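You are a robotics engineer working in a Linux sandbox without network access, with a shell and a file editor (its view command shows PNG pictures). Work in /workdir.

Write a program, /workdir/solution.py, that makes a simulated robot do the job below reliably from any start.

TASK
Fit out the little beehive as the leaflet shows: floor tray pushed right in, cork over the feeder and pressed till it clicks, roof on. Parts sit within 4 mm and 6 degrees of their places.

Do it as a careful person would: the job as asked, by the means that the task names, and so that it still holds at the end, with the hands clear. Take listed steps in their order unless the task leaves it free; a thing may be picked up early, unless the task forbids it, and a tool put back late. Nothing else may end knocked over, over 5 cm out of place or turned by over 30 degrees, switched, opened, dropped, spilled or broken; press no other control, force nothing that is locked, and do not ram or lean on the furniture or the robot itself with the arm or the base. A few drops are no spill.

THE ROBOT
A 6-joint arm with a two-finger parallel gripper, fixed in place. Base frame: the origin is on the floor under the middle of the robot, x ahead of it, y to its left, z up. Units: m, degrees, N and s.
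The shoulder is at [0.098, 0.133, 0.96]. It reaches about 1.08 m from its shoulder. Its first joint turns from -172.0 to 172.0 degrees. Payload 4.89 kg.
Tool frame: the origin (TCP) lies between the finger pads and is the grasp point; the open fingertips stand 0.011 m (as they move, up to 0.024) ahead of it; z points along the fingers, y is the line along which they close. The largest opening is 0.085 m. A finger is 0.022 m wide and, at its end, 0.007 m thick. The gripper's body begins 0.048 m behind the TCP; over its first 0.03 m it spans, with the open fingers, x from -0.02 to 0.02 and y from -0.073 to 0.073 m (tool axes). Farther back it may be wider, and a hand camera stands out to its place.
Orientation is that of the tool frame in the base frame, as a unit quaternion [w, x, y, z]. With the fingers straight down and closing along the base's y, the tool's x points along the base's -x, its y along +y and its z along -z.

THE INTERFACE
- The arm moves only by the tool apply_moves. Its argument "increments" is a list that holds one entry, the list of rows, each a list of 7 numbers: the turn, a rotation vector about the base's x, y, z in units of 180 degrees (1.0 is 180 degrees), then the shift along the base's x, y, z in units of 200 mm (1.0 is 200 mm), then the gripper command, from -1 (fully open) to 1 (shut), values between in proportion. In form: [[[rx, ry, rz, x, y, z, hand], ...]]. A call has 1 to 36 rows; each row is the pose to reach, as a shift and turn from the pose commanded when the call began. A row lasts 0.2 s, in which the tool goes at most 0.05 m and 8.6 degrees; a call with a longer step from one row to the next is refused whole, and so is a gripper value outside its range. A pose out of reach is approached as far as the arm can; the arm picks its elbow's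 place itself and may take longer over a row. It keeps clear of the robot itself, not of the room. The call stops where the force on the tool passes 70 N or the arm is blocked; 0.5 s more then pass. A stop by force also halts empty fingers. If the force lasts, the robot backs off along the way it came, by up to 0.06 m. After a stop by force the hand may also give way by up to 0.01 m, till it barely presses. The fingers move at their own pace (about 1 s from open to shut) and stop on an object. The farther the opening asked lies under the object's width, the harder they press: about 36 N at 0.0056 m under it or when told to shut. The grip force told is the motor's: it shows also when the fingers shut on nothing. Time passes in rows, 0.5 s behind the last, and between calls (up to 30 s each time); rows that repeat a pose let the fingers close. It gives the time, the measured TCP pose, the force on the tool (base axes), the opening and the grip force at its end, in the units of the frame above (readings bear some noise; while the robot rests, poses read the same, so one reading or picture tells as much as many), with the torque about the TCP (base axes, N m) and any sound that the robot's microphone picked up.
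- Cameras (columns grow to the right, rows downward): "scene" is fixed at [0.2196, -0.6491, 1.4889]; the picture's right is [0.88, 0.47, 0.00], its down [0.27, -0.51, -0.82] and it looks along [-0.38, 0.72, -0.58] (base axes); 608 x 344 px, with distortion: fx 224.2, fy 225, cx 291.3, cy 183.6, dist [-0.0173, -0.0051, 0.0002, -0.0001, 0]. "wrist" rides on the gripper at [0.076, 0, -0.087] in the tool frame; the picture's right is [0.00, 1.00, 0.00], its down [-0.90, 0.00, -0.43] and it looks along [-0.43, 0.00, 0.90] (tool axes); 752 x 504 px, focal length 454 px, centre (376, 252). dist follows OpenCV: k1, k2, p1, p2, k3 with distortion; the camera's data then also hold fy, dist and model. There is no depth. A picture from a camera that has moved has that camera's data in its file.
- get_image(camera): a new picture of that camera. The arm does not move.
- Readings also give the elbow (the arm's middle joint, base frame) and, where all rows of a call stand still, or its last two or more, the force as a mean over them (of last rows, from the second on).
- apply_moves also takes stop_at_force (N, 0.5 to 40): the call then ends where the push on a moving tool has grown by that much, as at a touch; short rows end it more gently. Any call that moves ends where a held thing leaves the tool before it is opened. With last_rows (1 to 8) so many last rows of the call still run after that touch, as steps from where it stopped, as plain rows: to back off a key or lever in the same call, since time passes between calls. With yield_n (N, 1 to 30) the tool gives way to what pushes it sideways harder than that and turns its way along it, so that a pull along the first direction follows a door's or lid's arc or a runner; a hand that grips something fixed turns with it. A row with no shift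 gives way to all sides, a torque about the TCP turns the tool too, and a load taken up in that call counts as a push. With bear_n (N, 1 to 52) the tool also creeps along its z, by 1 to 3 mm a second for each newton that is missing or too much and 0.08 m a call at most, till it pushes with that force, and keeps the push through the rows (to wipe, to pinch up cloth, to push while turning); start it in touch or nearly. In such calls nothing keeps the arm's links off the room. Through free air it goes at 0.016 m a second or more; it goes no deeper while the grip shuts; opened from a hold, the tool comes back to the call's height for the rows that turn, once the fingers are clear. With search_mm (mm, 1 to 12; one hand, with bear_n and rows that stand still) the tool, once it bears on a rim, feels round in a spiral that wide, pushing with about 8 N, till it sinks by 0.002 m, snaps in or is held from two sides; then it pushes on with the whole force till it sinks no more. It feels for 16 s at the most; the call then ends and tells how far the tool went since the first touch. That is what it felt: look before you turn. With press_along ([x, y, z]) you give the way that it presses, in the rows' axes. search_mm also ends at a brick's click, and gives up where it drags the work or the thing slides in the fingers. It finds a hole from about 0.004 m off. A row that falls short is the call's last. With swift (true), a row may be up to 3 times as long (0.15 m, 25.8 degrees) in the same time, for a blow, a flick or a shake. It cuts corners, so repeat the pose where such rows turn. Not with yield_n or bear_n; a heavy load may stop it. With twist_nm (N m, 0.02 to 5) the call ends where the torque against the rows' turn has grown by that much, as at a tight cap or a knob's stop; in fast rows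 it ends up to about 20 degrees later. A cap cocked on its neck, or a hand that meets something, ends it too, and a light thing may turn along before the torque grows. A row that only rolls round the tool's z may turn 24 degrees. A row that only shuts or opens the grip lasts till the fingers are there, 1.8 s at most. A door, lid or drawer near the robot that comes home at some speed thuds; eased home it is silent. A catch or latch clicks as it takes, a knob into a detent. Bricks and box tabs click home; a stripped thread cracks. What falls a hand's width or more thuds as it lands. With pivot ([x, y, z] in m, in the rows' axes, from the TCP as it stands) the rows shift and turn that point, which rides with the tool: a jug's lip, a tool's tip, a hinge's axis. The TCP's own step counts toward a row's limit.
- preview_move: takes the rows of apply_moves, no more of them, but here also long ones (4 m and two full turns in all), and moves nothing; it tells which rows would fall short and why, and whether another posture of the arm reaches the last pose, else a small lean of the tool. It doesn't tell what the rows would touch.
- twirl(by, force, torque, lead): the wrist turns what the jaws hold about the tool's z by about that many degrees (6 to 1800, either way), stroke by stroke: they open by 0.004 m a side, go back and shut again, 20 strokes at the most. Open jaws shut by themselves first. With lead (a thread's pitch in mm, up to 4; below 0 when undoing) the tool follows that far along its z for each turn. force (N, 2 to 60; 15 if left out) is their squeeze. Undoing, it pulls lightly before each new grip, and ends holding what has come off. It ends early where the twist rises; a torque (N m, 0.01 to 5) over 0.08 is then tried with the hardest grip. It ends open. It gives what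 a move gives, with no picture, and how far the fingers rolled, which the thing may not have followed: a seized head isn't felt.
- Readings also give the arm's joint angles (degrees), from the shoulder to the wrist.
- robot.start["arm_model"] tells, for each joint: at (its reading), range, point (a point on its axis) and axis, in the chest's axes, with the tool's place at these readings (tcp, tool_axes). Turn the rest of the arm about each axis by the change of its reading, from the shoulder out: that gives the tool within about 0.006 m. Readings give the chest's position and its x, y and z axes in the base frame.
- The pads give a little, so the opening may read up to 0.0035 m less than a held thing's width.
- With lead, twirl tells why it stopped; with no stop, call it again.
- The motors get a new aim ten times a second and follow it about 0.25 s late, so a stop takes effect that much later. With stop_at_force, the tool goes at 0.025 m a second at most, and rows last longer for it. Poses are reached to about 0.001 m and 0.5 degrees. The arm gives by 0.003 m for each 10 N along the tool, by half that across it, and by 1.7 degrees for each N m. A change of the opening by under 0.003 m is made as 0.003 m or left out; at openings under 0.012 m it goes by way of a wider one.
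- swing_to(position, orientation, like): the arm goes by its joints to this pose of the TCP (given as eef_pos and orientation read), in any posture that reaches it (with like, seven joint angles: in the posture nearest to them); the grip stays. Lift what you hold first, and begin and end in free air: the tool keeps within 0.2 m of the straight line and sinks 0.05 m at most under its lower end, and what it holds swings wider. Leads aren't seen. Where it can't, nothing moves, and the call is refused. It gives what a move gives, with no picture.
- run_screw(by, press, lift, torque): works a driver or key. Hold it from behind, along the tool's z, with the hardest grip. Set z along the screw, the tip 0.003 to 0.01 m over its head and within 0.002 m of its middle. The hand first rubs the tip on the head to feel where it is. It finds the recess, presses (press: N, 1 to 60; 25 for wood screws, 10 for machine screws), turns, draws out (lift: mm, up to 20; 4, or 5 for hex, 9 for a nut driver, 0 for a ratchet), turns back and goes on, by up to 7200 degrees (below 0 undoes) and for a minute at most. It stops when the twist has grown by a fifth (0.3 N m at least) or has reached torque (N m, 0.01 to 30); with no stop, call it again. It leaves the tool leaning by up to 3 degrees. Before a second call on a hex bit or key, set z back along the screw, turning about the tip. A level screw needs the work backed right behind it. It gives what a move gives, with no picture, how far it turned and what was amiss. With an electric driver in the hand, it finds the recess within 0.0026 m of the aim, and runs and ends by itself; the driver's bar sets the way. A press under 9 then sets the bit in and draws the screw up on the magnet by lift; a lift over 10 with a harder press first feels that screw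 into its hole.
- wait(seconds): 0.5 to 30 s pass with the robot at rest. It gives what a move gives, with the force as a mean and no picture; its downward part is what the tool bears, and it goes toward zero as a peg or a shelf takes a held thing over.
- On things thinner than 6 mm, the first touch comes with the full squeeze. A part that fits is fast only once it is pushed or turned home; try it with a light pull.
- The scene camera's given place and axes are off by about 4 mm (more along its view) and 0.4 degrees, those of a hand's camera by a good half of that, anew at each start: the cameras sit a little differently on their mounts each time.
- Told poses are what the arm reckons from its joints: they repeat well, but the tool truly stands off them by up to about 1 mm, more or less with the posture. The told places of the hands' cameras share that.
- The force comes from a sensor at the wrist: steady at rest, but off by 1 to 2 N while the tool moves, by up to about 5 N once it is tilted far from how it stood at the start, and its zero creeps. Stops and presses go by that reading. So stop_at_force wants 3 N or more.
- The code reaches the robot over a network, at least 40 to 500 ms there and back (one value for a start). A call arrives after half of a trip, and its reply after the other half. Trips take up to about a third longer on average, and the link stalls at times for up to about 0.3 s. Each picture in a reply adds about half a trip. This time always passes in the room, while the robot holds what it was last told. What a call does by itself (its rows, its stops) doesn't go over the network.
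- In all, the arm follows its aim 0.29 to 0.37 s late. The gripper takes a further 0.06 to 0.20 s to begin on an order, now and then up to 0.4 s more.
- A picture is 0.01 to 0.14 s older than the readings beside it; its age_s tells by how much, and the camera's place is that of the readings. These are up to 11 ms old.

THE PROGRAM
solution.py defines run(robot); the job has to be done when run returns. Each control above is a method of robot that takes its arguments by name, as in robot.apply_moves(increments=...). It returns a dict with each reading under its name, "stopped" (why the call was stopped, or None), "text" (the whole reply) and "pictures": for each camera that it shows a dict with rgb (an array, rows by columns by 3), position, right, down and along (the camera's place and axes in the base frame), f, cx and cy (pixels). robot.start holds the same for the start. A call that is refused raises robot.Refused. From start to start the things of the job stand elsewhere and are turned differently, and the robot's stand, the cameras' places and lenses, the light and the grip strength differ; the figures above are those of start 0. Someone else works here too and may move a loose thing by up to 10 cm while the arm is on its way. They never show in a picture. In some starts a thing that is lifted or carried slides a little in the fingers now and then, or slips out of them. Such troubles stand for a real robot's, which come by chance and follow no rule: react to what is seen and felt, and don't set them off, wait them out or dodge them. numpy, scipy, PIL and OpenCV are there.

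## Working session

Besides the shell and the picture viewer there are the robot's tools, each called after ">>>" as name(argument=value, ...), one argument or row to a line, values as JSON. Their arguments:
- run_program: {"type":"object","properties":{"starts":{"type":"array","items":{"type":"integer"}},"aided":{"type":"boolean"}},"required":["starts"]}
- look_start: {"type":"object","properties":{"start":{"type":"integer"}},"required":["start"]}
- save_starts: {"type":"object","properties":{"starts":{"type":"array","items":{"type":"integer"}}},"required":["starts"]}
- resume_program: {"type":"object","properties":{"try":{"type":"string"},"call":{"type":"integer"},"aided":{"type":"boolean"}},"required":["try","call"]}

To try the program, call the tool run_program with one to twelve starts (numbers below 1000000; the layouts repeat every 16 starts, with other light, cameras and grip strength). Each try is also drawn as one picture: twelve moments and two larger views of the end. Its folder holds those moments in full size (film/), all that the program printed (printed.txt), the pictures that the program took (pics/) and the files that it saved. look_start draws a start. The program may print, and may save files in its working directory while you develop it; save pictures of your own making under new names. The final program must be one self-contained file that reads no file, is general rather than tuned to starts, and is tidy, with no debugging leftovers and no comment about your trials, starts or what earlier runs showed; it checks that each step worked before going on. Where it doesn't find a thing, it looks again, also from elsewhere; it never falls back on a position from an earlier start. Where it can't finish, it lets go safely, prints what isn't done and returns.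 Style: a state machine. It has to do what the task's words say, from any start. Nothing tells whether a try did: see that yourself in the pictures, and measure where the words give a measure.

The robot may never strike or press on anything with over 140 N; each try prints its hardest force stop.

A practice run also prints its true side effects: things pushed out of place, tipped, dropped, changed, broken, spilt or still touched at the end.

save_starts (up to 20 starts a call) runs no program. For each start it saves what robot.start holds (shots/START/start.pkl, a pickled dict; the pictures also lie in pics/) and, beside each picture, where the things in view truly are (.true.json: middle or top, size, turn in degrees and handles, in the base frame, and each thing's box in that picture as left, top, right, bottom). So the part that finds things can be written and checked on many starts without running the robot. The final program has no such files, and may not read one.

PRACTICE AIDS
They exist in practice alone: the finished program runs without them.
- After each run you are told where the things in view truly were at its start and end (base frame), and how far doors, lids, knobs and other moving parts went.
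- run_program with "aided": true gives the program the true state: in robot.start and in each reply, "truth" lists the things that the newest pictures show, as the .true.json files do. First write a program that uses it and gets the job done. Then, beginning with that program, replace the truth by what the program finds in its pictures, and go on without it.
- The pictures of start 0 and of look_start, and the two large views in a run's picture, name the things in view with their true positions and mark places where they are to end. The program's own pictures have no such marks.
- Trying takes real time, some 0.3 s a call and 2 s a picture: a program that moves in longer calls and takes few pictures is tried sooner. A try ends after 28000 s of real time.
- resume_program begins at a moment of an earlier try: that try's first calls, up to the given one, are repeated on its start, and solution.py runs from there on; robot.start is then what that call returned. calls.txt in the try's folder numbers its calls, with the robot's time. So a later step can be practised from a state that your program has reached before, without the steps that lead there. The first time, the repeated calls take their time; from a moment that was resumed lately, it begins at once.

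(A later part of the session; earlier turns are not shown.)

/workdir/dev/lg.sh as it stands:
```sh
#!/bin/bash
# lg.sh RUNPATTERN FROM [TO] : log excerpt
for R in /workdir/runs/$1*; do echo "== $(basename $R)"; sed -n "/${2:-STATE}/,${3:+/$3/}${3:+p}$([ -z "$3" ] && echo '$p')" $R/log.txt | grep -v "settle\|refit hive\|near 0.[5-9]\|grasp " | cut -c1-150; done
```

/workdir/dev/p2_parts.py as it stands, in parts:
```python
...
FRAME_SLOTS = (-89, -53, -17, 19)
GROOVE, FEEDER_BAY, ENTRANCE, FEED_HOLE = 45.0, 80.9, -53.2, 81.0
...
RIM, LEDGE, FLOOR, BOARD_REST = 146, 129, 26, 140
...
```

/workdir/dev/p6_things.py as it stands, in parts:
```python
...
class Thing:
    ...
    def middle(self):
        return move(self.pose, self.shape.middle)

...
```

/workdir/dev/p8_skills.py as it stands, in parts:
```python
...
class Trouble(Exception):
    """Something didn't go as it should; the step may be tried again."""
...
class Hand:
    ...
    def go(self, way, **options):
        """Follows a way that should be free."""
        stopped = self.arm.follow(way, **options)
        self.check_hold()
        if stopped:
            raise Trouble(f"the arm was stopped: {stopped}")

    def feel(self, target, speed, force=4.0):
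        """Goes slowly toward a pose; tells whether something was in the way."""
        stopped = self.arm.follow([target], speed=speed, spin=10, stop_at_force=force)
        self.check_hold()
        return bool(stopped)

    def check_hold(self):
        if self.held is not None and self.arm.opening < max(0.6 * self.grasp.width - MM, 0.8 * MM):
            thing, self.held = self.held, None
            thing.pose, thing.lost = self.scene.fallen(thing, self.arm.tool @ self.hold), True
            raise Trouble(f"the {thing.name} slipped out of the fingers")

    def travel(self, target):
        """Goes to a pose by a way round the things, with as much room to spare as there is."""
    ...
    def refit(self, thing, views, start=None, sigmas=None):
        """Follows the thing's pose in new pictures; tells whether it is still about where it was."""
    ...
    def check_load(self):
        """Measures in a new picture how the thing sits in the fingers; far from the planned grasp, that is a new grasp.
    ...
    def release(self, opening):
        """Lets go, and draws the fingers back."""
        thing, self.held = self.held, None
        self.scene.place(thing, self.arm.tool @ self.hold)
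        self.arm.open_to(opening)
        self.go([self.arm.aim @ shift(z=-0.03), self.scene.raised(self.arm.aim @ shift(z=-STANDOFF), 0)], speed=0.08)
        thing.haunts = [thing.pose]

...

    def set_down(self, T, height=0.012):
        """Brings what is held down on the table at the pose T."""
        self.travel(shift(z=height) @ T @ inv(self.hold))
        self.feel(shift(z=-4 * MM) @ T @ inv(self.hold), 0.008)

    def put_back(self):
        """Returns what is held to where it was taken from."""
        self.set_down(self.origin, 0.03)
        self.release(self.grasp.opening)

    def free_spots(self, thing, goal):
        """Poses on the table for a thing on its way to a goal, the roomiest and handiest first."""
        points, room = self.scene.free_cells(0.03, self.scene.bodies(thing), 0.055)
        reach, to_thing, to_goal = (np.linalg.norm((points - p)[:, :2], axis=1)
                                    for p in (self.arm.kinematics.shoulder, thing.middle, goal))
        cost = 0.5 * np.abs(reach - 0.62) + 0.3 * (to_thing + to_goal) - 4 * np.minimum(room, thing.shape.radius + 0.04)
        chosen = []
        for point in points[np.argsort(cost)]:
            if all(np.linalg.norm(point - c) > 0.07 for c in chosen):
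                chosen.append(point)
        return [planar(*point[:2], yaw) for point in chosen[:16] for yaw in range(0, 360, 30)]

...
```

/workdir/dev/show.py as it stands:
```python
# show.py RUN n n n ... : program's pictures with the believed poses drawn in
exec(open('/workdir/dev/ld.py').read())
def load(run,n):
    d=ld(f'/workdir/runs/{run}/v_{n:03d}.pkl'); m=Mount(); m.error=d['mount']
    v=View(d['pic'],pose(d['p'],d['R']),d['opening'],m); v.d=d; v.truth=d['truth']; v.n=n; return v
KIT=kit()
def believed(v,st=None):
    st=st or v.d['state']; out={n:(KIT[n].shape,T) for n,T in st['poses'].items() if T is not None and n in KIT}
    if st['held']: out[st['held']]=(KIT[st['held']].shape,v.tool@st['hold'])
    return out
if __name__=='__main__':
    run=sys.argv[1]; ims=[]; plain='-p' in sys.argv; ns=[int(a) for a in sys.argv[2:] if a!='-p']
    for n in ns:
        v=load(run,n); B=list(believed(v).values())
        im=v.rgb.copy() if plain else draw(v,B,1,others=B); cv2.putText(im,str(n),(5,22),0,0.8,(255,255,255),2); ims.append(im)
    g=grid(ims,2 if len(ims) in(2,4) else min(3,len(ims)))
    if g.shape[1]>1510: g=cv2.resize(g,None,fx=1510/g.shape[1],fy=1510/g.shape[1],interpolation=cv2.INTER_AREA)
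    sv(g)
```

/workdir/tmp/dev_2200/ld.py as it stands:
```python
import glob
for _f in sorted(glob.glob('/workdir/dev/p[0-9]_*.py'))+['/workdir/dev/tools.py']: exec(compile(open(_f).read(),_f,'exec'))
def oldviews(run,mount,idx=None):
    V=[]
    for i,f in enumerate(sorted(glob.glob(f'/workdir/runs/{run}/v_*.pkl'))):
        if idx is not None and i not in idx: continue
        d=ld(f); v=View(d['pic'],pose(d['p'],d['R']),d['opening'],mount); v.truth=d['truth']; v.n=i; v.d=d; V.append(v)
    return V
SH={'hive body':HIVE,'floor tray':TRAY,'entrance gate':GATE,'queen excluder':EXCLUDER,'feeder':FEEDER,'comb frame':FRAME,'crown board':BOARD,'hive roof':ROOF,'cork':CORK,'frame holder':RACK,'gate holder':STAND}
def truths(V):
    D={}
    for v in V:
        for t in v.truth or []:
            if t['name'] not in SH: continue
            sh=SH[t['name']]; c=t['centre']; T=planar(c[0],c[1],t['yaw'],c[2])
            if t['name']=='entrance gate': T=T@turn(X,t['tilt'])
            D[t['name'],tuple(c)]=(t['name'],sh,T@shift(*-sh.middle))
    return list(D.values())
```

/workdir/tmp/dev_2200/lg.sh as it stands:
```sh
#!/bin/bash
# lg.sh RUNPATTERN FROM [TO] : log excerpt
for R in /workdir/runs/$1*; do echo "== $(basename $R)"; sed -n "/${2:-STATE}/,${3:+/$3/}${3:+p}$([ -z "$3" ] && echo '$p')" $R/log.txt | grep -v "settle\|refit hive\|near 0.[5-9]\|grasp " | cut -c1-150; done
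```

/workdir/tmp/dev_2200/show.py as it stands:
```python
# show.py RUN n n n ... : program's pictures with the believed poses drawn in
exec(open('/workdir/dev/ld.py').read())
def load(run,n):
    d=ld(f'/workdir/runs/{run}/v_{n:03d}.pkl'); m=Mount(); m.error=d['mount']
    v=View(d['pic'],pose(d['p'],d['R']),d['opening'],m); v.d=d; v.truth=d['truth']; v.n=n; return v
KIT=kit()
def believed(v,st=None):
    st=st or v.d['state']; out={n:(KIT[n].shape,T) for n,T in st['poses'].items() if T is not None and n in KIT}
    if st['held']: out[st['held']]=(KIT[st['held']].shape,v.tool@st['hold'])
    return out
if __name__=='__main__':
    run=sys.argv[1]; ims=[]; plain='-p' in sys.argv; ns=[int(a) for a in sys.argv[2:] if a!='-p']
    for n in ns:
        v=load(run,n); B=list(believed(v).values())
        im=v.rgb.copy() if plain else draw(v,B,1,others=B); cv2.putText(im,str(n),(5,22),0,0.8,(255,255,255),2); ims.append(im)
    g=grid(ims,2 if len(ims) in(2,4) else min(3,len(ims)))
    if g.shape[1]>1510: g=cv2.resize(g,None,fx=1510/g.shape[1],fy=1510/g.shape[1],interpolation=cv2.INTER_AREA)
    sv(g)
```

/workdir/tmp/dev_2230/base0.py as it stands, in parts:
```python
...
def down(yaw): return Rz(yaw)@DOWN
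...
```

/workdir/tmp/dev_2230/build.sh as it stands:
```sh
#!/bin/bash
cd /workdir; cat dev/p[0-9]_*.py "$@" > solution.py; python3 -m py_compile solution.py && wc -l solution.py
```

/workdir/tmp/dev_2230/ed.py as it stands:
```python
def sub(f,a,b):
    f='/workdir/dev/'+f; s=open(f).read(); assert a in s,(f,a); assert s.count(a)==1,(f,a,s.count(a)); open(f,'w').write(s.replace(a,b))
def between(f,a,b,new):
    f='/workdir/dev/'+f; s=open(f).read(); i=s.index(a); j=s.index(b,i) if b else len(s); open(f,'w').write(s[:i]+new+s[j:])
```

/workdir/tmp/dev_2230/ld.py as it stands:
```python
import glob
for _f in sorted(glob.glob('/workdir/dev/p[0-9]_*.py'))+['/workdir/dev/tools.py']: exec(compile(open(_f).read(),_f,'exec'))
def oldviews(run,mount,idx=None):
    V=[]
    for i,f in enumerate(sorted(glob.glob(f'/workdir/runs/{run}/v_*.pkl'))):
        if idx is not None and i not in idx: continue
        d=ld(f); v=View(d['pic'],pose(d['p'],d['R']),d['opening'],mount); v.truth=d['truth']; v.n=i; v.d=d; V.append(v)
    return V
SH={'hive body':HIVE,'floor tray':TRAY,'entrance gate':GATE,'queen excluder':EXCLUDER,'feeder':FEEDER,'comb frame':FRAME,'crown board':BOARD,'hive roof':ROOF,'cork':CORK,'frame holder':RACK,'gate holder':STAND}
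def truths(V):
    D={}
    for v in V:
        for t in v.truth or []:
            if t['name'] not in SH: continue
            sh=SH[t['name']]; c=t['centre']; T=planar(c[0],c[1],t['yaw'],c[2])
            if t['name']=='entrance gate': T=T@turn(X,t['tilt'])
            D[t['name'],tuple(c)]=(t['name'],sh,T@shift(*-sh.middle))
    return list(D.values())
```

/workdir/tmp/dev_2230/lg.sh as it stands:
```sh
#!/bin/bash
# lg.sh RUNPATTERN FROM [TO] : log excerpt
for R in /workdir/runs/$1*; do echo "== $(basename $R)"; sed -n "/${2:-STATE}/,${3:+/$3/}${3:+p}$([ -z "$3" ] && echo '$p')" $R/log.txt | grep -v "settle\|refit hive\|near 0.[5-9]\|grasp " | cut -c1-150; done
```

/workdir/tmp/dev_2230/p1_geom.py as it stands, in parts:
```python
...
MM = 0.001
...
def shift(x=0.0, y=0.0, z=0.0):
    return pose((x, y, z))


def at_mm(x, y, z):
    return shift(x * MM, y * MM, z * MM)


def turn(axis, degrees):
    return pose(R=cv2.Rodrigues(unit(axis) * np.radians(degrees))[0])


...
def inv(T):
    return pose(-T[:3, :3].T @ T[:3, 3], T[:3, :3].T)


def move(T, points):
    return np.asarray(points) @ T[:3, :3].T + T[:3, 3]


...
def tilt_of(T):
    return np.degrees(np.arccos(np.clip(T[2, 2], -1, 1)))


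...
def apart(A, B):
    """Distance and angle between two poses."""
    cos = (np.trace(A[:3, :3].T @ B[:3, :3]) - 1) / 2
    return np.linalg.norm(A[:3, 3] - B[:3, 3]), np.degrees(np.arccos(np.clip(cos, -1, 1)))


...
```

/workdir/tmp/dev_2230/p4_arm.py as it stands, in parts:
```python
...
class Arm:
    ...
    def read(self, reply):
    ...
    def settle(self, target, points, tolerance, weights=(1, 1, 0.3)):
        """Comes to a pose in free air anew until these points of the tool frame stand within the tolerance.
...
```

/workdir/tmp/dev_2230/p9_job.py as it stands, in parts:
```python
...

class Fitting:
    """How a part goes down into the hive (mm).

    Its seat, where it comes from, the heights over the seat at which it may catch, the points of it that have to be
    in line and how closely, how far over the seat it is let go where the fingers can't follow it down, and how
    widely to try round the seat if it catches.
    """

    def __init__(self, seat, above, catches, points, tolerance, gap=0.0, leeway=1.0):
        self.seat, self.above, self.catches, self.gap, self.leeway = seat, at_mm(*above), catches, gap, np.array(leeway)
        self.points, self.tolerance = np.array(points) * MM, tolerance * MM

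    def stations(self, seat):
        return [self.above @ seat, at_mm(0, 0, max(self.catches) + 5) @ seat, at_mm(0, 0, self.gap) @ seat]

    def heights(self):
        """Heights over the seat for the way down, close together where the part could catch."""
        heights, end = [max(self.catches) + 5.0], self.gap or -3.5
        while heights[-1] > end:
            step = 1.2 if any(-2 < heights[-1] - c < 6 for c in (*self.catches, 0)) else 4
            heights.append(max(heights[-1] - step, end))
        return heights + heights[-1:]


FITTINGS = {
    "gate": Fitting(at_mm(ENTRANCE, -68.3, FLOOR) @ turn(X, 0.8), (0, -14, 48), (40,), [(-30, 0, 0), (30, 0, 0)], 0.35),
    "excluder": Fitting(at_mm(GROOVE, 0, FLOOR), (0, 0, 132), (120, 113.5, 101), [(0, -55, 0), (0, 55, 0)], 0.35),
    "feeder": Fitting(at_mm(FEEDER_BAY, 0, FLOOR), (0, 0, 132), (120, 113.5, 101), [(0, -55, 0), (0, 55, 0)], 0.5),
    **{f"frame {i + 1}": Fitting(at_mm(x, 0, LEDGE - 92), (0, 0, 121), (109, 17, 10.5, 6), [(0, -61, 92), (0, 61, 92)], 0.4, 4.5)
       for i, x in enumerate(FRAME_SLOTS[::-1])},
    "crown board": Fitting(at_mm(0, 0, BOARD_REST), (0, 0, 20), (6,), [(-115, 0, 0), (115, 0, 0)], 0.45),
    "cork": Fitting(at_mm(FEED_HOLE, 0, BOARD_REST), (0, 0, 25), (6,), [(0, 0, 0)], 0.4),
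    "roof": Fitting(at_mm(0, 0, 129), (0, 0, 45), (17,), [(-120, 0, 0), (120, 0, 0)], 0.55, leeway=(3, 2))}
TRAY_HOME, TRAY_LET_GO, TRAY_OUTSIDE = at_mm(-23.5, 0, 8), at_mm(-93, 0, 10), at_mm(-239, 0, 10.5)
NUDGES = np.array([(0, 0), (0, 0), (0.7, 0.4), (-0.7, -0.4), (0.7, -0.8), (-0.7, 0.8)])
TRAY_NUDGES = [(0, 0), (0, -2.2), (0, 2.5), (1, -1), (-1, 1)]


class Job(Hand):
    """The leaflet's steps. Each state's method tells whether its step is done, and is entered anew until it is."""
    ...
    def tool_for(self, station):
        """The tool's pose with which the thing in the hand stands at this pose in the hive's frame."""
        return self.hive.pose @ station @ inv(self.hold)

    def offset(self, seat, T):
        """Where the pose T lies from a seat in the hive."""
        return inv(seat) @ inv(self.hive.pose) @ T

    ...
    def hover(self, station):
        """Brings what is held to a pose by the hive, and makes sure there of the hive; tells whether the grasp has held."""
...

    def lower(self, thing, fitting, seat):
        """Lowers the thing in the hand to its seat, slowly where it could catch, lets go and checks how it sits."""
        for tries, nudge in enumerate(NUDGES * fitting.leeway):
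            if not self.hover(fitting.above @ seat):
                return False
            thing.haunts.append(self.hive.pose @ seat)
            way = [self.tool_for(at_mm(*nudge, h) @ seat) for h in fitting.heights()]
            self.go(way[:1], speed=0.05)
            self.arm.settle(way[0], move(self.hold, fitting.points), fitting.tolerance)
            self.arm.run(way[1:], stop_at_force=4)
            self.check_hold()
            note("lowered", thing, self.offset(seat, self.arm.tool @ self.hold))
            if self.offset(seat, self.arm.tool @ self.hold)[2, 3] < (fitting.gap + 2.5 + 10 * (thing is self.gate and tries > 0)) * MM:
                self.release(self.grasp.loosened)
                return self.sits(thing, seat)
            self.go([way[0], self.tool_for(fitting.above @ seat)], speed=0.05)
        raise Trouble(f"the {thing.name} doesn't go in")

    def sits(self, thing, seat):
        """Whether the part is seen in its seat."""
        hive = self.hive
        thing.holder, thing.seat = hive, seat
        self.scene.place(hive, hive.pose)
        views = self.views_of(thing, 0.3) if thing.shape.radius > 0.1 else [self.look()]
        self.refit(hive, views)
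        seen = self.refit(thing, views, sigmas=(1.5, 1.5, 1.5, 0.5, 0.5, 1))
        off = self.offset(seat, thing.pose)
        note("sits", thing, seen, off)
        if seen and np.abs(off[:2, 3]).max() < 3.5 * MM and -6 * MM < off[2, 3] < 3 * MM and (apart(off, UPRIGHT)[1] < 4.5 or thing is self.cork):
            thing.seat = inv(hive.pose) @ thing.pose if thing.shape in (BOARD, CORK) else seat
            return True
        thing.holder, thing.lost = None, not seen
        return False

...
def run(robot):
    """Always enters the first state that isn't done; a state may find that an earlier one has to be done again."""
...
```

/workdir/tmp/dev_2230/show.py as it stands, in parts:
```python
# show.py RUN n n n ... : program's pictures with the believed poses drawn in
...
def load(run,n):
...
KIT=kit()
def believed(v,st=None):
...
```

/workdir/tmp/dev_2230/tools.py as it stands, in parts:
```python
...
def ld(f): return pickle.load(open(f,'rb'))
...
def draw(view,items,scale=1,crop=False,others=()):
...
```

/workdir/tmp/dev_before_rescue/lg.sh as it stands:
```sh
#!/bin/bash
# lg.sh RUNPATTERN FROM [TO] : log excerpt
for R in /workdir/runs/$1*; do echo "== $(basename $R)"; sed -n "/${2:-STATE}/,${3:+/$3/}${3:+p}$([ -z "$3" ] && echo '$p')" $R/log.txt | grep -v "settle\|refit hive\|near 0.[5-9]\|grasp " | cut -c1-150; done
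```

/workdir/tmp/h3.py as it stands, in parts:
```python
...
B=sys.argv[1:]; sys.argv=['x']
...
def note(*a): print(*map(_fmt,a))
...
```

```bash
cd /workdir; cat > tmp/e.py <<'E'
exec(open('/workdir/dev/ed.py').read())
between('p9_job.py',"class Fitting:","TRAY_HOME, TRAY_LET_GO",'''class Fitting:
    """How a part goes down into the hive (mm).

    Its seat, where it comes from, the heights over the seat at which it may catch, the points of it that have to be
    in line and how closely, how far over the seat it is let go where the fingers can't follow it down, how much
    higher it may be let go if it stops there twice, and how widely to try round the seat if it catches.
    """

    def __init__(self, seat, above, catches, points, tolerance, gap=0.0, slack=0.0, leeway=1.0):
        self.seat, self.above, self.catches = seat, at_mm(*above), catches
        self.points, self.tolerance = np.array(points) * MM, tolerance * MM
        self.gap, self.slack, self.nudges = gap, slack, NUDGES * leeway

    def stations(self, seat):
        return [self.above @ seat, at_mm(0, 0, self.catches[0] + 5) @ seat, at_mm(0, 0, self.gap) @ seat]

    def stages(self):
        """Heights for the way down, close together where the part could catch; a long way is cut before a late catch."""
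        tops = [c + 5.0 for c, before in zip(self.catches, (np.inf, *self.catches)) if before - c > 40]
        for top, end in zip(tops, tops[1:] + [self.gap or -3.5]):
            heights = [top]
            while heights[-1] > end:
                step = 1.2 if any(-2 < heights[-1] - c < 6 for c in (*self.catches, 0)) else 4
                heights.append(max(heights[-1] - step, end))
            yield heights + [end]


NUDGES = np.array([(0, 0), (0, 0)] + [s * np.array(n) for n in ((0.5, 0.9), (0.9, -0.5), (0.4, -1.7), (1.7, 0.4), (1.3, 1.3), (1.3, -1.3))
                                      for s in (1, -1)])
FITTINGS = {
    "gate": Fitting(at_mm(ENTRANCE, -68.3, FLOOR) @ turn(X, 0.8), (0, -14, 48), (40,), [(-30, 0, 0), (30, 0, 0)], 0.35, slack=10),
    "excluder": Fitting(at_mm(GROOVE, 0, FLOOR), (0, 0, 132), (120, 113.5, 103), [(0, -55, 0), (0, 55, 0)], 0.35, slack=16),
    "feeder": Fitting(at_mm(FEEDER_BAY, 0, FLOOR), (0, 0, 132), (120, 113.5, 103), [(0, -55, 0), (0, 55, 0)], 0.5, slack=12),
    **{f"frame {i + 1}": Fitting(at_mm(x, 0, LEDGE - 92), (0, 0, 121), (109, 17, 10.5, 6), [(0, -61, 92), (0, 61, 92)], 0.4, gap=4.5)
       for i, x in enumerate(FRAME_SLOTS[::-1])},
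    "crown board": Fitting(at_mm(0, 0, BOARD_REST), (0, 0, 20), (6,), [(-115, 0, 0), (115, 0, 0)], 0.45),
    "cork": Fitting(at_mm(FEED_HOLE, 0, BOARD_REST), (0, 0, 25), (6,), [(0, 0, 0)], 0.4),
    "roof": Fitting(at_mm(0, 0, 129), (0, 0, 45), (17,), [(-120, 0, 0), (120, 0, 0)], 0.55, leeway=(3, 2))}
''')
sub('p9_job.py',"NUDGES = np.array([(0, 0), (0, 0), (0.7, 0.4), (-0.7, -0.4), (0.7, -0.8), (-0.7, 0.8)])\n","")
between('p9_job.py',"    def lower(self","    def sits(",'''    def descend(self, fitting, seat, nudge):
        """Lowers what is held toward its seat, measuring anew before each later stage; tells at what height (mm) it ends."""
        for stage, heights in enumerate(fitting.stages()):
            if stage:
                self.check_load()
                self.refit(self.hive, [self.view], sigmas=(2, 2, 1, 0.03, 0.03, 1))
            way = [self.tool_for(at_mm(*nudge, h) @ seat) for h in heights]
            if stage and np.any(np.greater(apart(self.arm.aim, way[0]), (12 * MM, 3))):
                break
            self.go(way[:1], speed=0.05)
            self.arm.settle(way[0], move(self.hold, fitting.points), fitting.tolerance)
            stopped = self.arm.run(way[1:], stop_at_force=4)
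            self.check_hold()
            if stopped:
                break
        note("lowered", self.held, self.offset(seat, self.arm.tool @ self.hold))
        return self.offset(seat, self.arm.tool @ self.hold)[2, 3] / MM

    def lower(self, thing, fitting, seat):
        """Sets the thing in the hand into its seat, trying round it if it catches, lets go and checks how it sits."""
        blocked = 0
        for tries, nudge in enumerate(fitting.nudges):
            if not self.hover(fitting.above @ seat):
                return False
            thing.haunts.append(self.hive.pose @ seat)
            height = self.descend(fitting, seat, nudge)
            if height < fitting.gap + 2.5 + fitting.slack * (tries > 0):
                self.release(self.grasp.loosened)
                return self.sits(thing, seat)
            self.go([shift(z=(fitting.catches[0] + 5 - height) * MM) @ self.arm.aim, self.tool_for(fitting.above @ seat)], speed=0.05)
            blocked += np.abs(np.subtract(fitting.catches, height)).min() > 3
            if blocked == 4:
                break
        raise Trouble(f"the {thing.name} doesn't go in")

''')
between('p8_skills.py',"    def put_back(self):","    def free_spots(",'''    def put_back(self):
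        """Returns what is held to where it was taken from, trying to both sides if it catches on the way down."""
        thing, tool = self.held, self.origin @ inv(self.hold)
        self.travel(shift(z=0.03) @ tool)
        for aside in (0, 1.3, -1.3, 2.6, -2.6, 0):
            above = shift(z=0.03) @ tool @ at_mm(0, aside, 0)
            self.go([above], speed=0.04)
            self.arm.settle(above, move(self.hold, thing.shape.middle[None]), 0.5 * MM)
            self.feel(shift(z=-0.04) @ above, 0.008)
            if self.arm.tool[2, 3] < tool[2, 3] + 0.012:
                break
        self.release(self.grasp.opening)
        thing.lost = True

''')
sub('p8_skills.py','''    def set_down(self, T, height=0.012):
        """Brings what is held down on the table at the pose T."""
        self.travel(shift(z=height) @ T @ inv(self.hold))''','''    def set_down(self, T):
        """Brings what is held down on the table at the pose T."""
        self.travel(shift(z=0.012) @ T @ inv(self.hold))''')
E
python3 tmp/e.py; dev/build.sh dev/dbg.py; python3 - <<'E'
exec(open('/workdir/dev/ld.py').read())
for k,f in FITTINGS.items(): print(k,[(h[0],h[-1],len(h)) for h in f.stages()])
E
```

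```text
2278 solution.py
gate [(45.0, -3.5, 24)]
excluder [(125.0, -3.5, 51)]
feeder [(125.0, -3.5, 51)]
frame 1 [(114.0, 22.0, 30), (22.0, 4.5, 17)]
frame 2 [(114.0, 22.0, 30), (22.0, 4.5, 17)]
frame 3 [(114.0, 22.0, 30), (22.0, 4.5, 17)]
frame 4 [(114.0, 22.0, 30), (22.0, 4.5, 17)]
crown board [(11.0, -3.5, 14)]
cork [(11.0, -3.5, 14)]
roof [(22.0, -3.5, 17)]
```

>>> run_program(
  starts=[7,8,9],
  aided=true,
)

```text
start 7: the program ran to its end; ended at 1055 s after 492 calls; force stops 0; side effects: none; picture: runs/029_start7/film.png
truly, at the start (base frame, m): hive body middle [0.574, 0.202, 0.813], turned 69.0 degrees; floor tray middle [0.309, 0.388, 0.754], turned 98.0 degrees; entrance gate middle [0.836, -0.215, 0.745], turned 54.0 degrees; queen excluder middle [0.774, -0.074, 0.803], turned -45.0 degrees; feeder middle [0.202, 0.518, 0.792], turned 124.0 degrees; comb frame middle [0.654, 0.046, 0.798], turned -45.0 degrees; comb frame middle [0.684, 0.016, 0.798], turned -45.0 degrees; comb frame middle [0.713, -0.013, 0.798], turned -45.0 degrees; comb frame middle [0.743, -0.043, 0.798], turned -45.0 degrees; crown board middle [0.485, 0.499, 0.751], turned -36.0 degrees; hive roof middle [0.855, 0.084, 0.778], turned -44.0 degrees; cork middle [0.943, -0.086, 0.75], turned 158.0 degrees
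truly, at the end (base frame, m): hive body middle [0.579, 0.216, 0.813], turned 70.0 degrees; floor tray middle [0.556, 0.199, 0.762], turned 70.0 degrees; hive roof middle [0.566, 0.222, 0.908], turned -110.0 degrees
While trying to put the frame 1 in: the frame 1 slipped out of the fingers.
While trying to put the frame 4 in: the frame 4 slipped out of the fingers.
While trying to put the frame 4 in: the frame 4 doesn't go in.
The hive is fitted out.

start 8: the program ran to its end; ended at 898 s after 412 calls; force stops 0; side effects: none; picture: runs/029_start8/film.png
truly, at the start (base frame, m): hive body middle [0.512, 0.167, 0.813], turned -130.0 degrees; floor tray middle [0.335, 0.322, 0.754], turned 163.0 degrees; entrance gate middle [0.821, -0.231, 0.751], turned -64.0 degrees; queen excluder middle [0.702, -0.132, 0.803], turned -54.0 degrees; feeder middle [0.214, 0.47, 0.792], turned -51.0 degrees; comb frame middle [0.602, 0.006, 0.798], turned -54.0 degrees; comb frame middle [0.627, -0.028, 0.798], turned -54.0 degrees; comb frame middle [0.651, -0.062, 0.798], turned -54.0 degrees; comb frame middle [0.676, -0.096, 0.798], turned -54.0 degrees; crown board middle [0.481, 0.465, 0.751], turned -40.0 degrees; hive roof middle [0.839, 0.063, 0.778], turned -43.0 degrees; cork middle [0.723, -0.222, 0.75], turned 133.0 degrees
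truly, at the end (base frame, m): hive body middle [0.571, 0.196, 0.813], turned 65.0 degrees; floor tray middle [0.548, 0.18, 0.762], turned 65.0 degrees; entrance gate middle [0.61, 0.12, 0.802], turned 65.0 degrees; queen excluder middle [0.685, -0.135, 0.77], turned -57.0 degrees; feeder middle [0.214, 0.47, 0.792], turned -51.0 degrees; comb frame middle [0.586, 0.028, 0.798], turned -54.0 degrees; comb frame middle [0.611, -0.007, 0.798], turned -54.0 degrees; comb frame middle [0.635, -0.041, 0.798], turned -54.0 degrees; comb frame middle [0.659, -0.075, 0.798], turned -55.0 degrees; crown board middle [0.481, 0.465, 0.751], turned -40.0 degrees; hive roof middle [0.839, 0.063, 0.778], turned -43.0 degrees; cork middle [0.723, -0.222, 0.75], turned 133.0 degrees; frame holder middle [0.635, -0.042, 0.754], turned -54.0 degrees
While trying to put the excluder in: the excluder doesn't go in.
While trying to put the excluder in: the excluder doesn't go in.
While trying to put the excluder in: the excluder can't be taken.
While trying to put the excluder in: the excluder can't be taken.
While trying to put the excluder in: the excluder can't be taken.
While trying to put the excluder in: the excluder can't be taken.
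While trying to put the excluder in: the excluder can't be taken.
While trying to put the excluder in: the excluder can't be taken.
Not done: put the excluder in; put the feeder in; put the frame 1 in; put the frame 2 in; put the frame 3 in; put the frame 4 in; put the crown board in; put the cork in; press the cork till it clicks; put the roof on; check the hive.

start 9: the program ran to its end; ended at 380 s after 133 calls; force stops 0; side effects: none; picture: runs/029_start9/film.png
truly, at the start (base frame, m): hive body middle [0.673, 0.188, 0.813], turned 74.0 degrees; floor tray middle [0.4, 0.324, 0.754], turned -79.0 degrees; entrance gate middle [1.047, -0.279, 0.745], turned 134.0 degrees; queen excluder middle [0.838, -0.134, 0.803], turned -42.0 degrees; feeder middle [0.392, 0.581, 0.792], turned -102.0 degrees; comb frame middle [0.71, -0.021, 0.798], turned -42.0 degrees; comb frame middle [0.742, -0.049, 0.798], turned -42.0 degrees; comb frame middle [0.773, -0.077, 0.798], turned -42.0 degrees; comb frame middle [0.805, -0.105, 0.798], turned -42.0 degrees; crown board middle [0.63, 0.507, 0.751], turned 52.0 degrees; hive roof middle [0.951, 0.01, 0.778], turned -41.0 degrees; cork middle [0.77, -0.224, 0.75], turned -168.0 degrees
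truly, at the end (base frame, m): hive body middle [0.674, 0.196, 0.813], turned 74.0 degrees; floor tray middle [0.653, 0.177, 0.762], turned 74.0 degrees; entrance gate middle [0.919, -0.117, 0.773], turned -91.0 degrees; queen excluder middle [0.838, -0.134, 0.803], turned -41.0 degrees; feeder middle [0.392, 0.581, 0.792], turned -102.0 degrees; comb frame middle [0.71, -0.021, 0.798], turned -42.0 degrees; comb frame middle [0.742, -0.049, 0.798], turned -42.0 degrees; comb frame middle [0.773, -0.077, 0.798], turned -42.0 degrees; comb frame middle [0.805, -0.105, 0.798], turned -42.0 degrees; crown board middle [0.63, 0.507, 0.751], turned 52.0 degrees; hive roof middle [0.951, 0.01, 0.778], turned -41.0 degrees; cork middle [0.77, -0.224, 0.75], turned -168.0 degrees; leaflet middle [0.939, 0.374, 0.873], turned -45.0 degrees
While trying to put the gate in: the gate slipped out of the fingers.
While trying to put the gate in: the gate can't be taken.
While trying to put the gate in: the gate can't be taken.
While trying to put the gate in: the gate can't be taken.
While trying to put the gate in: the gate can't be taken.
While trying to put the gate in: the gate can't be taken.
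While trying to put the gate in: the gate can't be taken.
While trying to put the gate in: the gate can't be taken.
Not done: put the gate in; put the excluder in; put the feeder in; put the frame 1 in; put the frame 2 in; put the frame 3 in; put the frame 4 in; put the crown board in; put the cork in; press the cork till it clicks; put the roof on; check the hive.
```

```bash
cd /workdir; dev/lg.sh 029_start8 "STATE put the excluder" "can.t be taken" | grep -v "sight\|refit [rcg]" | head -50 | cut -c1-125; dev/lg.sh 029_start7 "STATE put the frame 1" "STATE put the crown" | grep "lowered\|TROUBLE\|slid\|found\|STATE"
```

```text
== 029_start8
#137 v39 t306 STATE put the excluder in
#140 v40 t312 refit excluder [3.0 1.0 -0.6|0.0 -0.6 0.0] 0.8264 206
#144 v41 t319 grip excluder 0.0039 30.5 [-1.08  1.18  1.27]
#144 v41 t319 draw out [0.0 17.9 35.8|0.0 0.0 0.0]
#146 v42 t322 hold excluder 0.6389 197 [-0.2 0.4 -0.8|-0.3 0.1 0.1]
#146 v42 t322 slid excluder 0.8142 197 [-0.1 0.9 -1.0|-0.0 0.1 0.1]
#148 v43 t329 hold excluder 0.4799 197 [0.3 -0.3 0.0|-0.2 0.0 -0.4]
#148 v43 t329 slid excluder 0.7937 173 [-1.0 -0.0 6.0|-0.9 -2.5 0.2]
#154 v43 t340 lowered excluder [0.2 -0.2 111.0|0.0 -0.2 -0.1]
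#156 v44 t341 hold excluder 0.8146 124 [0.0 0.1 0.2|-0.1 -0.0 -0.4]
#161 v44 t351 lowered excluder [0.1 -0.2 110.9|0.2 -0.1 -0.1]
#163 v45 t352 hold excluder 0.753 172 [-0.0 -0.0 0.2|0.1 0.1 -0.3]
#172 v45 t368 lowered excluder [0.1 1.9 107.9|0.1 0.3 -0.2]
#174 v46 t369 hold excluder 0.707 125 [0.1 0.0 0.1|-0.1 -0.0 -0.3]
#174 v46 t369 slid excluder 0.8186 136 [0.0 0.0 0.8|-0.1 -0.8 -0.3]
#182 v46 t383 lowered excluder [0.2 -1.6 109.4|-0.1 -0.0 -0.1]
#184 v47 t384 hold excluder 0.7702 137 [-0.2 -0.0 0.1|0.2 -0.1 0.2]
#192 v47 t398 lowered excluder [1.5 -0.7 108.8|-0.1 -0.2 -0.2]
#194 v48 t399 hold excluder 0.7658 104 [-0.2 -0.1 -0.0|-0.4 0.0 0.1]
#198 v48 t408 lowered excluder [-0.6 0.1 109.3|0.3 -0.1 -0.1]
#199 v48 t409 TROUBLE the excluder doesn't go in
#216 v48 t446 STATE put the excluder in
#225 v52 t464 anyhow excluder 0.7204 [700.3 -133.0 762.0|-26.6 13.1 123.4] 0.6398 1210 -0.00379
#231 v55 t493 anyhow excluder 0.6922 [700.4 -133.6 762.9|-26.8 13.4 123.5] 0.5674 2543 -0.003546
#231 v55 t493 found excluder [700.4 -133.6 762.9|-26.8 13.4 123.5]
#238 v58 t533 refit excluder [0.2 0.0 -0.3|0.5 0.1 0.4] 0.7188 373
#242 v59 t540 grip excluder 0.0097 34.9 [ 1.07 -2.11  2.83]
#242 v59 t540 draw out [6.3 -6.3 42.9|0.0 0.0 0.0]
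#244 v60 t543 hold excluder 0.09766 277 [0.0 -0.2 0.0|-0.5 -0.0 0.1]
#244 v60 t543 slid excluder 0.2833 251 [1.1 -0.7 12.2|-4.8 0.0 0.1]
#244 v60 t543 slid excluder 0.8245 196 [0.2 -3.2 0.4|-26.6 0.3 0.2]
#244 v60 t543 slid excluder 0.8292 196 [0.2 -3.2 0.4|-26.6 0.3 0.2]
#244 v60 t543 slid excluder 0.8298 196 [0.2 -3.2 0.4|-26.6 0.3 0.2]
#246 v61 t552 hold excluder 0.631 196 [-0.1 -0.2 -0.3|-0.1 0.0 -0.0]
#246 v61 t552 slid excluder 0.8795 141 [-1.4 -0.1 4.1|-1.0 -4.6 0.4]
#256 v61 t569 lowered excluder [0.3 -0.3 111.1|-0.2 -0.1 0.0]
#258 v62 t570 hold excluder 0.8763 144 [-0.1 -0.0 0.2|0.0 0.1 -0.1]
#260 v62 t575 lowered excluder [-0.1 0.3 111.4|0.0 -0.1 0.1]
#262 v63 t577 hold excluder 0.8788 142 [-0.1 0.1 0.0|0.0 0.0 -0.1]
#264 v63 t583 lowered excluder [-0.7 -1.8 104.8|-0.2 -0.0 0.1]
#266 v64 t584 hold excluder 0.8808 142 [-0.2 0.0 0.3|0.1 0.1 -0.1]
#278 v64 t604 lowered excluder [0.6 0.8 111.5|-0.0 -0.1 0.3]
#280 v65 t605 hold excluder 0.893 144 [-0.0 0.1 0.1|0.1 0.1 -0.2]
#288 v65 t619 lowered excluder [-1.0 0.7 111.6|0.0 -0.1 0.1]
#290 v66 t620 hold excluder 0.885 142 [-0.3 0.1 0.2|0.1 0.1 -0.2]
#294 v66 t629 lowered excluder [1.3 -1.6 105.1|-0.3 -0.1 -0.3]
#296 v67 t630 hold excluder 0.8741 143 [-0.2 0.2 0.3|0.2 0.1 -0.3]
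#306 v67 t647 lowered excluder [-0.5 1.6 111.6|-0.2 -0.1 0.2]
#308 v68 t648 hold excluder 0.9 139 [-0.0 -0.0 -0.0|0.1 0.0 -0.1]
#140 v43 t314 STATE put the frame 1 in
#149 v45 t328 TROUBLE the frame 1 slipped out of the fingers
#150 v45 t331 STATE put the frame 1 in
#165 v52 t374 found frame 1 [654.5 45.4 749.0|-0.3 -0.2 -45.1]
#178 v57 t417 slid frame 1 0.9075 79 [-0.4 0.2 0.3|0.2 0.7 0.1]
#188 v59 t438 lowered frame 1 [-0.1 0.2 4.2|0.1 0.0 0.1]
#191 v60 t441 STATE put the frame 2 in
#211 v65 t477 lowered frame 2 [-0.5 0.4 4.4|0.2 -0.0 -0.3]
#214 v66 t480 STATE put the frame 3 in
#234 v71 t516 lowered frame 3 [0.6 0.7 4.3|0.3 -0.4 -0.2]
#237 v72 t520 STATE put the frame 4 in
#248 v76 t538 slid frame 4 0.8553 79 [-0.5 0.1 3.4|-0.2 -0.1 0.1]
#256 v77 t552 TROUBLE the frame 4 slipped out of the fingers
#257 v77 t556 STATE put the frame 4 in
#273 v84 t604 found frame 4 [554.0 164.5 788.7|1.9 1.1 -110.9]
#286 v89 t653 slid frame 4 0.5051 86 [0.2 0.5 5.0|-0.1 -0.3 3.6]
#286 v89 t653 slid frame 4 0.682 76 [6.9 1.3 -2.3|-0.3 -8.1 3.2]
#286 v89 t653 slid frame 4 0.8474 76 [4.1 0.5 13.0|-0.1 -10.1 3.3]
#288 v90 t657 slid frame 4 0.8471 75 [0.0 -0.0 -1.8|-0.0 0.1 -1.5]
#288 v90 t657 slid frame 4 0.8479 75 [-0.0 -0.0 -1.9|-0.0 0.1 -1.5]
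#294 v92 t666 lowered frame 4 [-0.6 -0.4 89.2|-0.3 0.2 -0.3]
#298 v93 t672 lowered frame 4 [-0.5 -0.6 89.1|-0.4 0.2 -0.1]
#302 v94 t678 lowered frame 4 [-1.2 -1.6 89.4|-0.4 0.3 -0.2]
#308 v95 t687 lowered frame 4 [0.9 1.5 88.7|0.2 -0.2 0.0]
#309 v95 t688 TROUBLE the frame 4 doesn't go in
#366 v95 t760 STATE put the frame 4 in
#382 v102 t810 found frame 4 [547.0 170.5 885.9|53.5 -68.4 62.6]
#396 v107 t861 slid frame 4 0.7842 73 [0.9 0.4 1.6|-0.2 -2.5 0.1]
#396 v107 t861 slid frame 4 0.7988 73 [1.0 0.4 2.0|-0.1 -3.0 0.1]
#398 v108 t868 slid frame 4 0.8378 79 [-1.0 -0.6 -0.9|0.0 1.6 0.1]
#398 v108 t868 slid frame 4 0.8411 79 [-1.0 -0.6 -1.0|-0.0 1.8 0.1]
#408 v109 t888 lowered frame 4 [-0.2 -0.3 4.1|-0.2 0.0 0.2]
#411 v110 t891 STATE put the crown board in
```

```bash
cd /workdir; cat > tmp/z.py <<'E'
import sys; B=sys.argv[1:]; sys.argv=['x']
exec(open('/workdir/dev/show.py').read().split("if __name__")[0])
ims=[]
for n in map(int,B[1:]):
    v=load(B[0],n); st=load(B[0],n+1).d['state']; sh=KIT[st['held']].shape
    t=[t for t in v.truth if t['name']=='queen excluder'][0]; print(n,v.tool[:3,:3].T@(t['centre']-v.tool[:3,3])*1000,t['tilt'],move(st['hold'],sh.middle)*1000,tilt_of(v.tool@st['hold']))
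    a=cv2.resize(v.rgb[20:170,340:440],None,fx=2.5,fy=2.5,interpolation=cv2.INTER_CUBIC); b=cv2.resize(draw(v,[(sh,v.tool@st['hold'])],1)[20:170,340:440],None,fx=2.5,fy=2.5)
    ims.append(np.hstack([a,b]))
sv(np.hstack(ims))
E
python3 tmp/z.py 029_start8 42 43 61
```

```text
42 [ 8.3458 -0.4453 62.8802] 1 [ 7.5212  0.0301 62.931 ] 0.9017328079305245
43 [ 7.4825  0.7527 67.7583] 2 [ 4.4808  0.7752 69.2285] 2.6386565472234684
61 [ 7.8739  0.3272 64.8786] 1 [ 2.2223  0.9378 69.4789] 4.775640034622121
```

View /workdir/tmp/o.png

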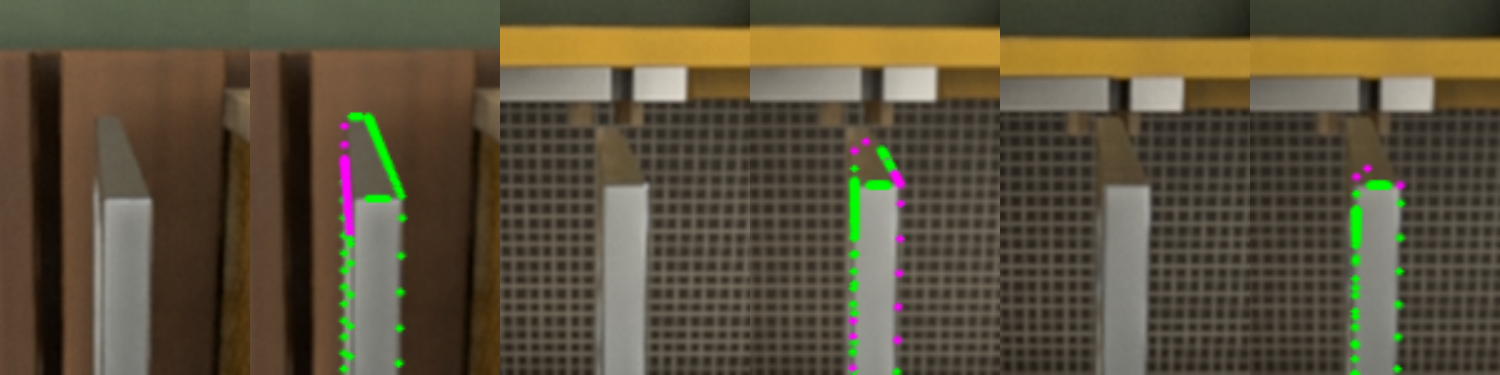

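```bash
cd /workdir; cat > dev/tl.py <<'E'
# tl.py RUN NAME [FROM TO]: changes of a thing's true pose over the pictures
import sys,glob,pickle,numpy as np
prev=None; a,b=(map(int,sys.argv[3:5]) if len(sys.argv)>3 else (0,999))
for f in sorted(glob.glob(f'/workdir/runs/{sys.argv[1]}/v_*.pkl')):
    n=int(f[-7:-4])
    if not a<=n<=b: continue
    d=pickle.load(open(f,'rb')); ts=[t for t in d['truth'] or [] if sys.argv[2] in t['name']]
    prev=prev or []
    for t in ts:
        k=np.r_[np.array(t['centre'])*1000,t.get('yaw',0),t.get('tilt',0)]
        if not any(np.abs(k-p).max()<2.5 for p in prev[-8:]): print(n,t['name'],k.astype(int),'held' if d['state'] and d['state']['held'] else ''); prev.append(k)
E
python3 dev/tl.py 029_start8 "frame holder"; python3 dev/tl.py 029_start8 "exclu" 36 60;  dev/lg.sh 029_start9 "STATE put the gate" "can.t be taken" | head -30 | cut -c1-140; python3 dev/tl.py 029_start9 "gate" | tail -5
```

```text
0 frame holder [652 -63 754 -54   0] 
60 frame holder [635 -41 754 -54   0] held
36 queen excluder [ 702 -132  803  -54    2] held
42 queen excluder [ 703 -116  839  -54    1] held
43 queen excluder [577 242 949  65   2] held
44 queen excluder [579 242 955  65   1] held
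49 queen excluder [ 686 -116  814  -54   24] 
60 queen excluder [ 679 -104  850  -54    3] held
== 029_start9
#54 v19 t149 STATE put the gate in
#57 v20 t159 refit gate [2.6 0.8 -1.3|-0.1 0.1 -2.0] 0.8205 133
#61 v21 t166 grip gate 0.0677 38.2 [0.61 0.81 3.46]
#61 v21 t166 draw out [0.0 0.0 25.0|0.0 0.0 0.0]
#63 v22 t169 hold gate 0.1356 54 [-0.1 -0.3 0.0|0.1 -0.0 0.4]
#63 v22 t169 slid gate 0.7492 57 [-0.2 -1.3 4.6|1.9 -0.5 3.9]
#63 v22 t169 slid gate 0.8975 47 [0.1 -1.0 5.1|2.5 -5.6 4.3]
#63 v22 t169 lay gate [460.0 388.0 743.6|69.0 0.0 0.0] [460.0 388.0 742.8|68.0 0.0 0.0]
#64 v22 t173    reply stopped in row 10: the held thing left the tool; the commanded pose is now the measured one [-0.9  0.9  0.8] 
#64 v22 t173 TROUBLE the gate slipped out of the fingers
#65 v22 t177 STATE put the gate in
#72 v25 t195 refit roof [0.2 0.8 -0.8|-0.0 0.0 -0.1] 0.8192 679
#72 v25 t195 refit rack [-1.3 -1.0 0.6|0.1 0.2 0.1] 0.5926 486
#72 v25 t195 refit gate holder [-0.9 1.0 0.9|0.0 0.1 -0.1] 0.5267 420
#72 v25 t195 refit cork [0.1 -0.6 0.7|-0.0 -0.0 0.5] 0.6643 83
#72 v25 t195 anyhow gate 1.178 [882.2 -114.5 778.2|72.8 89.6 40.1] 0.6519 367 -0.01111
#78 v28 t219 refit roof [0.1 -0.0 0.1|-0.0 -0.0 -0.0] 0.7253 1181
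#78 v28 t219 refit rack [0.0 0.1 0.2|0.0 -0.0 -0.0] 0.5104 814
#78 v28 t219 refit gate holder [0.1 -0.0 -0.1|0.0 -0.0 0.0] 0.6134 690
#78 v28 t219 refit cork [-0.2 0.0 -0.1|0.0 0.0 0.4] 0.7164 152
#78 v28 t219 anyhow gate 1.388 [882.2 -114.5 778.3|72.5 89.7 40.1] 0.5792 828 -0.0109
#78 v28 t219 found gate [882.2 -114.5 778.3|72.5 89.7 40.1]
#82 v30 t249 hive to [660.0 200.0 740.0|0.0 0.0 74.3] [658.0 191.6 740.1|0.0 -0.0 74.3]
#89 v32 t262 grip hive 0.012 44.9 [-0.16 -0.59  0.77]
#89 v32 t262 draw out [0.0 0.0 25.0|0.0 0.0 0.0]
#91 v33 t264 hold hive 0.7177 54 [-0.1 -0.1 0.0|-0.4 0.0 -0.2]
#91 v33 t264 slid hive 0.7731 55 [-0.1 -0.1 0.9|-0.4 0.1 -0.1]
#102 v36 t294 mount [-0.02   1.023 -1.707  0.267  0.121  0.068] [659.4 199.8 740.0|-0.0 0.0 74.3]
#102 v36 t294 TROUBLE the gate can't be taken
0 entrance gate [1047 -279  745  134   67] 
0 gate holder [ 923 -180  753   45    0] 
22 entrance gate [1043 -277  766  131   70] held
23 entrance gate [ 919 -117  773  -91  110] 
```

```bash
cd /workdir; python3 dev/show.py 029_start9 26 28
```

```text
(no output)
```

View /workdir/tmp/o.png

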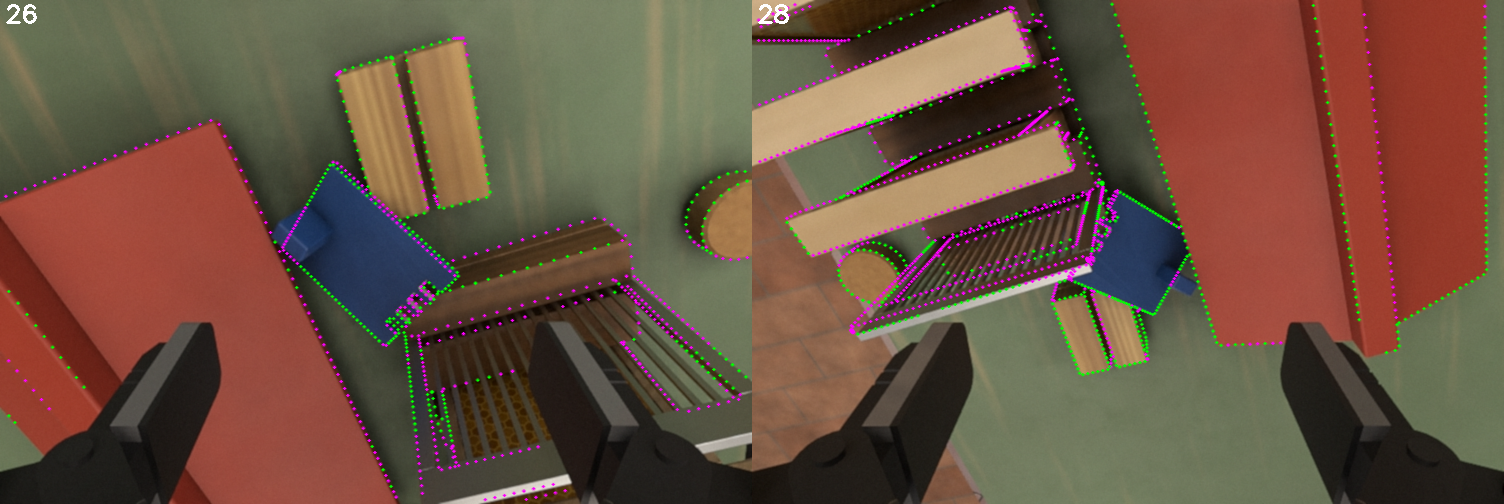

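```bash
cd /workdir; for r in runs/02[0-9]_*; do awk -v r=$(basename $r) '/grasp gate/{g=$0} /grip gate/{if(!d){split(g,a,"]"); print r,$6,a[2],a[1]; d=1}}' $r/log.txt 2>/dev/null; done | awk '{split($1,a,"start"); printf "%d %s %s cost %s\n", a[2]%16,$1,$2,$3}' | sort -n | awk '{k=$1; s[k]=s[k]" | "substr($2,1,3)" "$3*1000" c"$5} END{for(k=0;k<16;k++) print k,s[k]}'
```

```text
0  | 020 60.1 c0.16 | 022 62.8 c0.6667
1  | 021 60.2 c0 | 027 59.5 c0
2  | 021 60 c0 | 027 60 c0
3  | 020 64.8 c1.333 | 027 64.8 c1.333
4  | 020 60 c0 | 021 59.9 c0 | 027 59.6 c0
5  | 020 72 c1 | 022 72 c1
6  | 021 72.2 c1 | 027 72.2 c1
7  | 020 60 c0 | 021 60 c0 | 023 60 c0 | 027 60 c0 | 028 60 c0 | 029 60 c0
8  | 022 72 c1 | 027 72 c1 | 028 72 c1 | 029 72 c1
9  | 020 63.6 c1.573 | 021 67.9 c2 | 027 67.9 c2 | 028 67.7 c2 | 029 67.7 c2
10  | 020 60 c0 | 022 60 c0 | 023 60 c0
11  | 022 59.9 c0 | 023 60 c0
12  | 020 60 c0 | 021 60 c0 | 027 60 c0
13  | 021 60 c0 | 023 60 c0 | 027 60 c0
14  | 022 60 c0 | 027 60 c0
15  | 021 60.1 c0 | 027 60.1 c0
```

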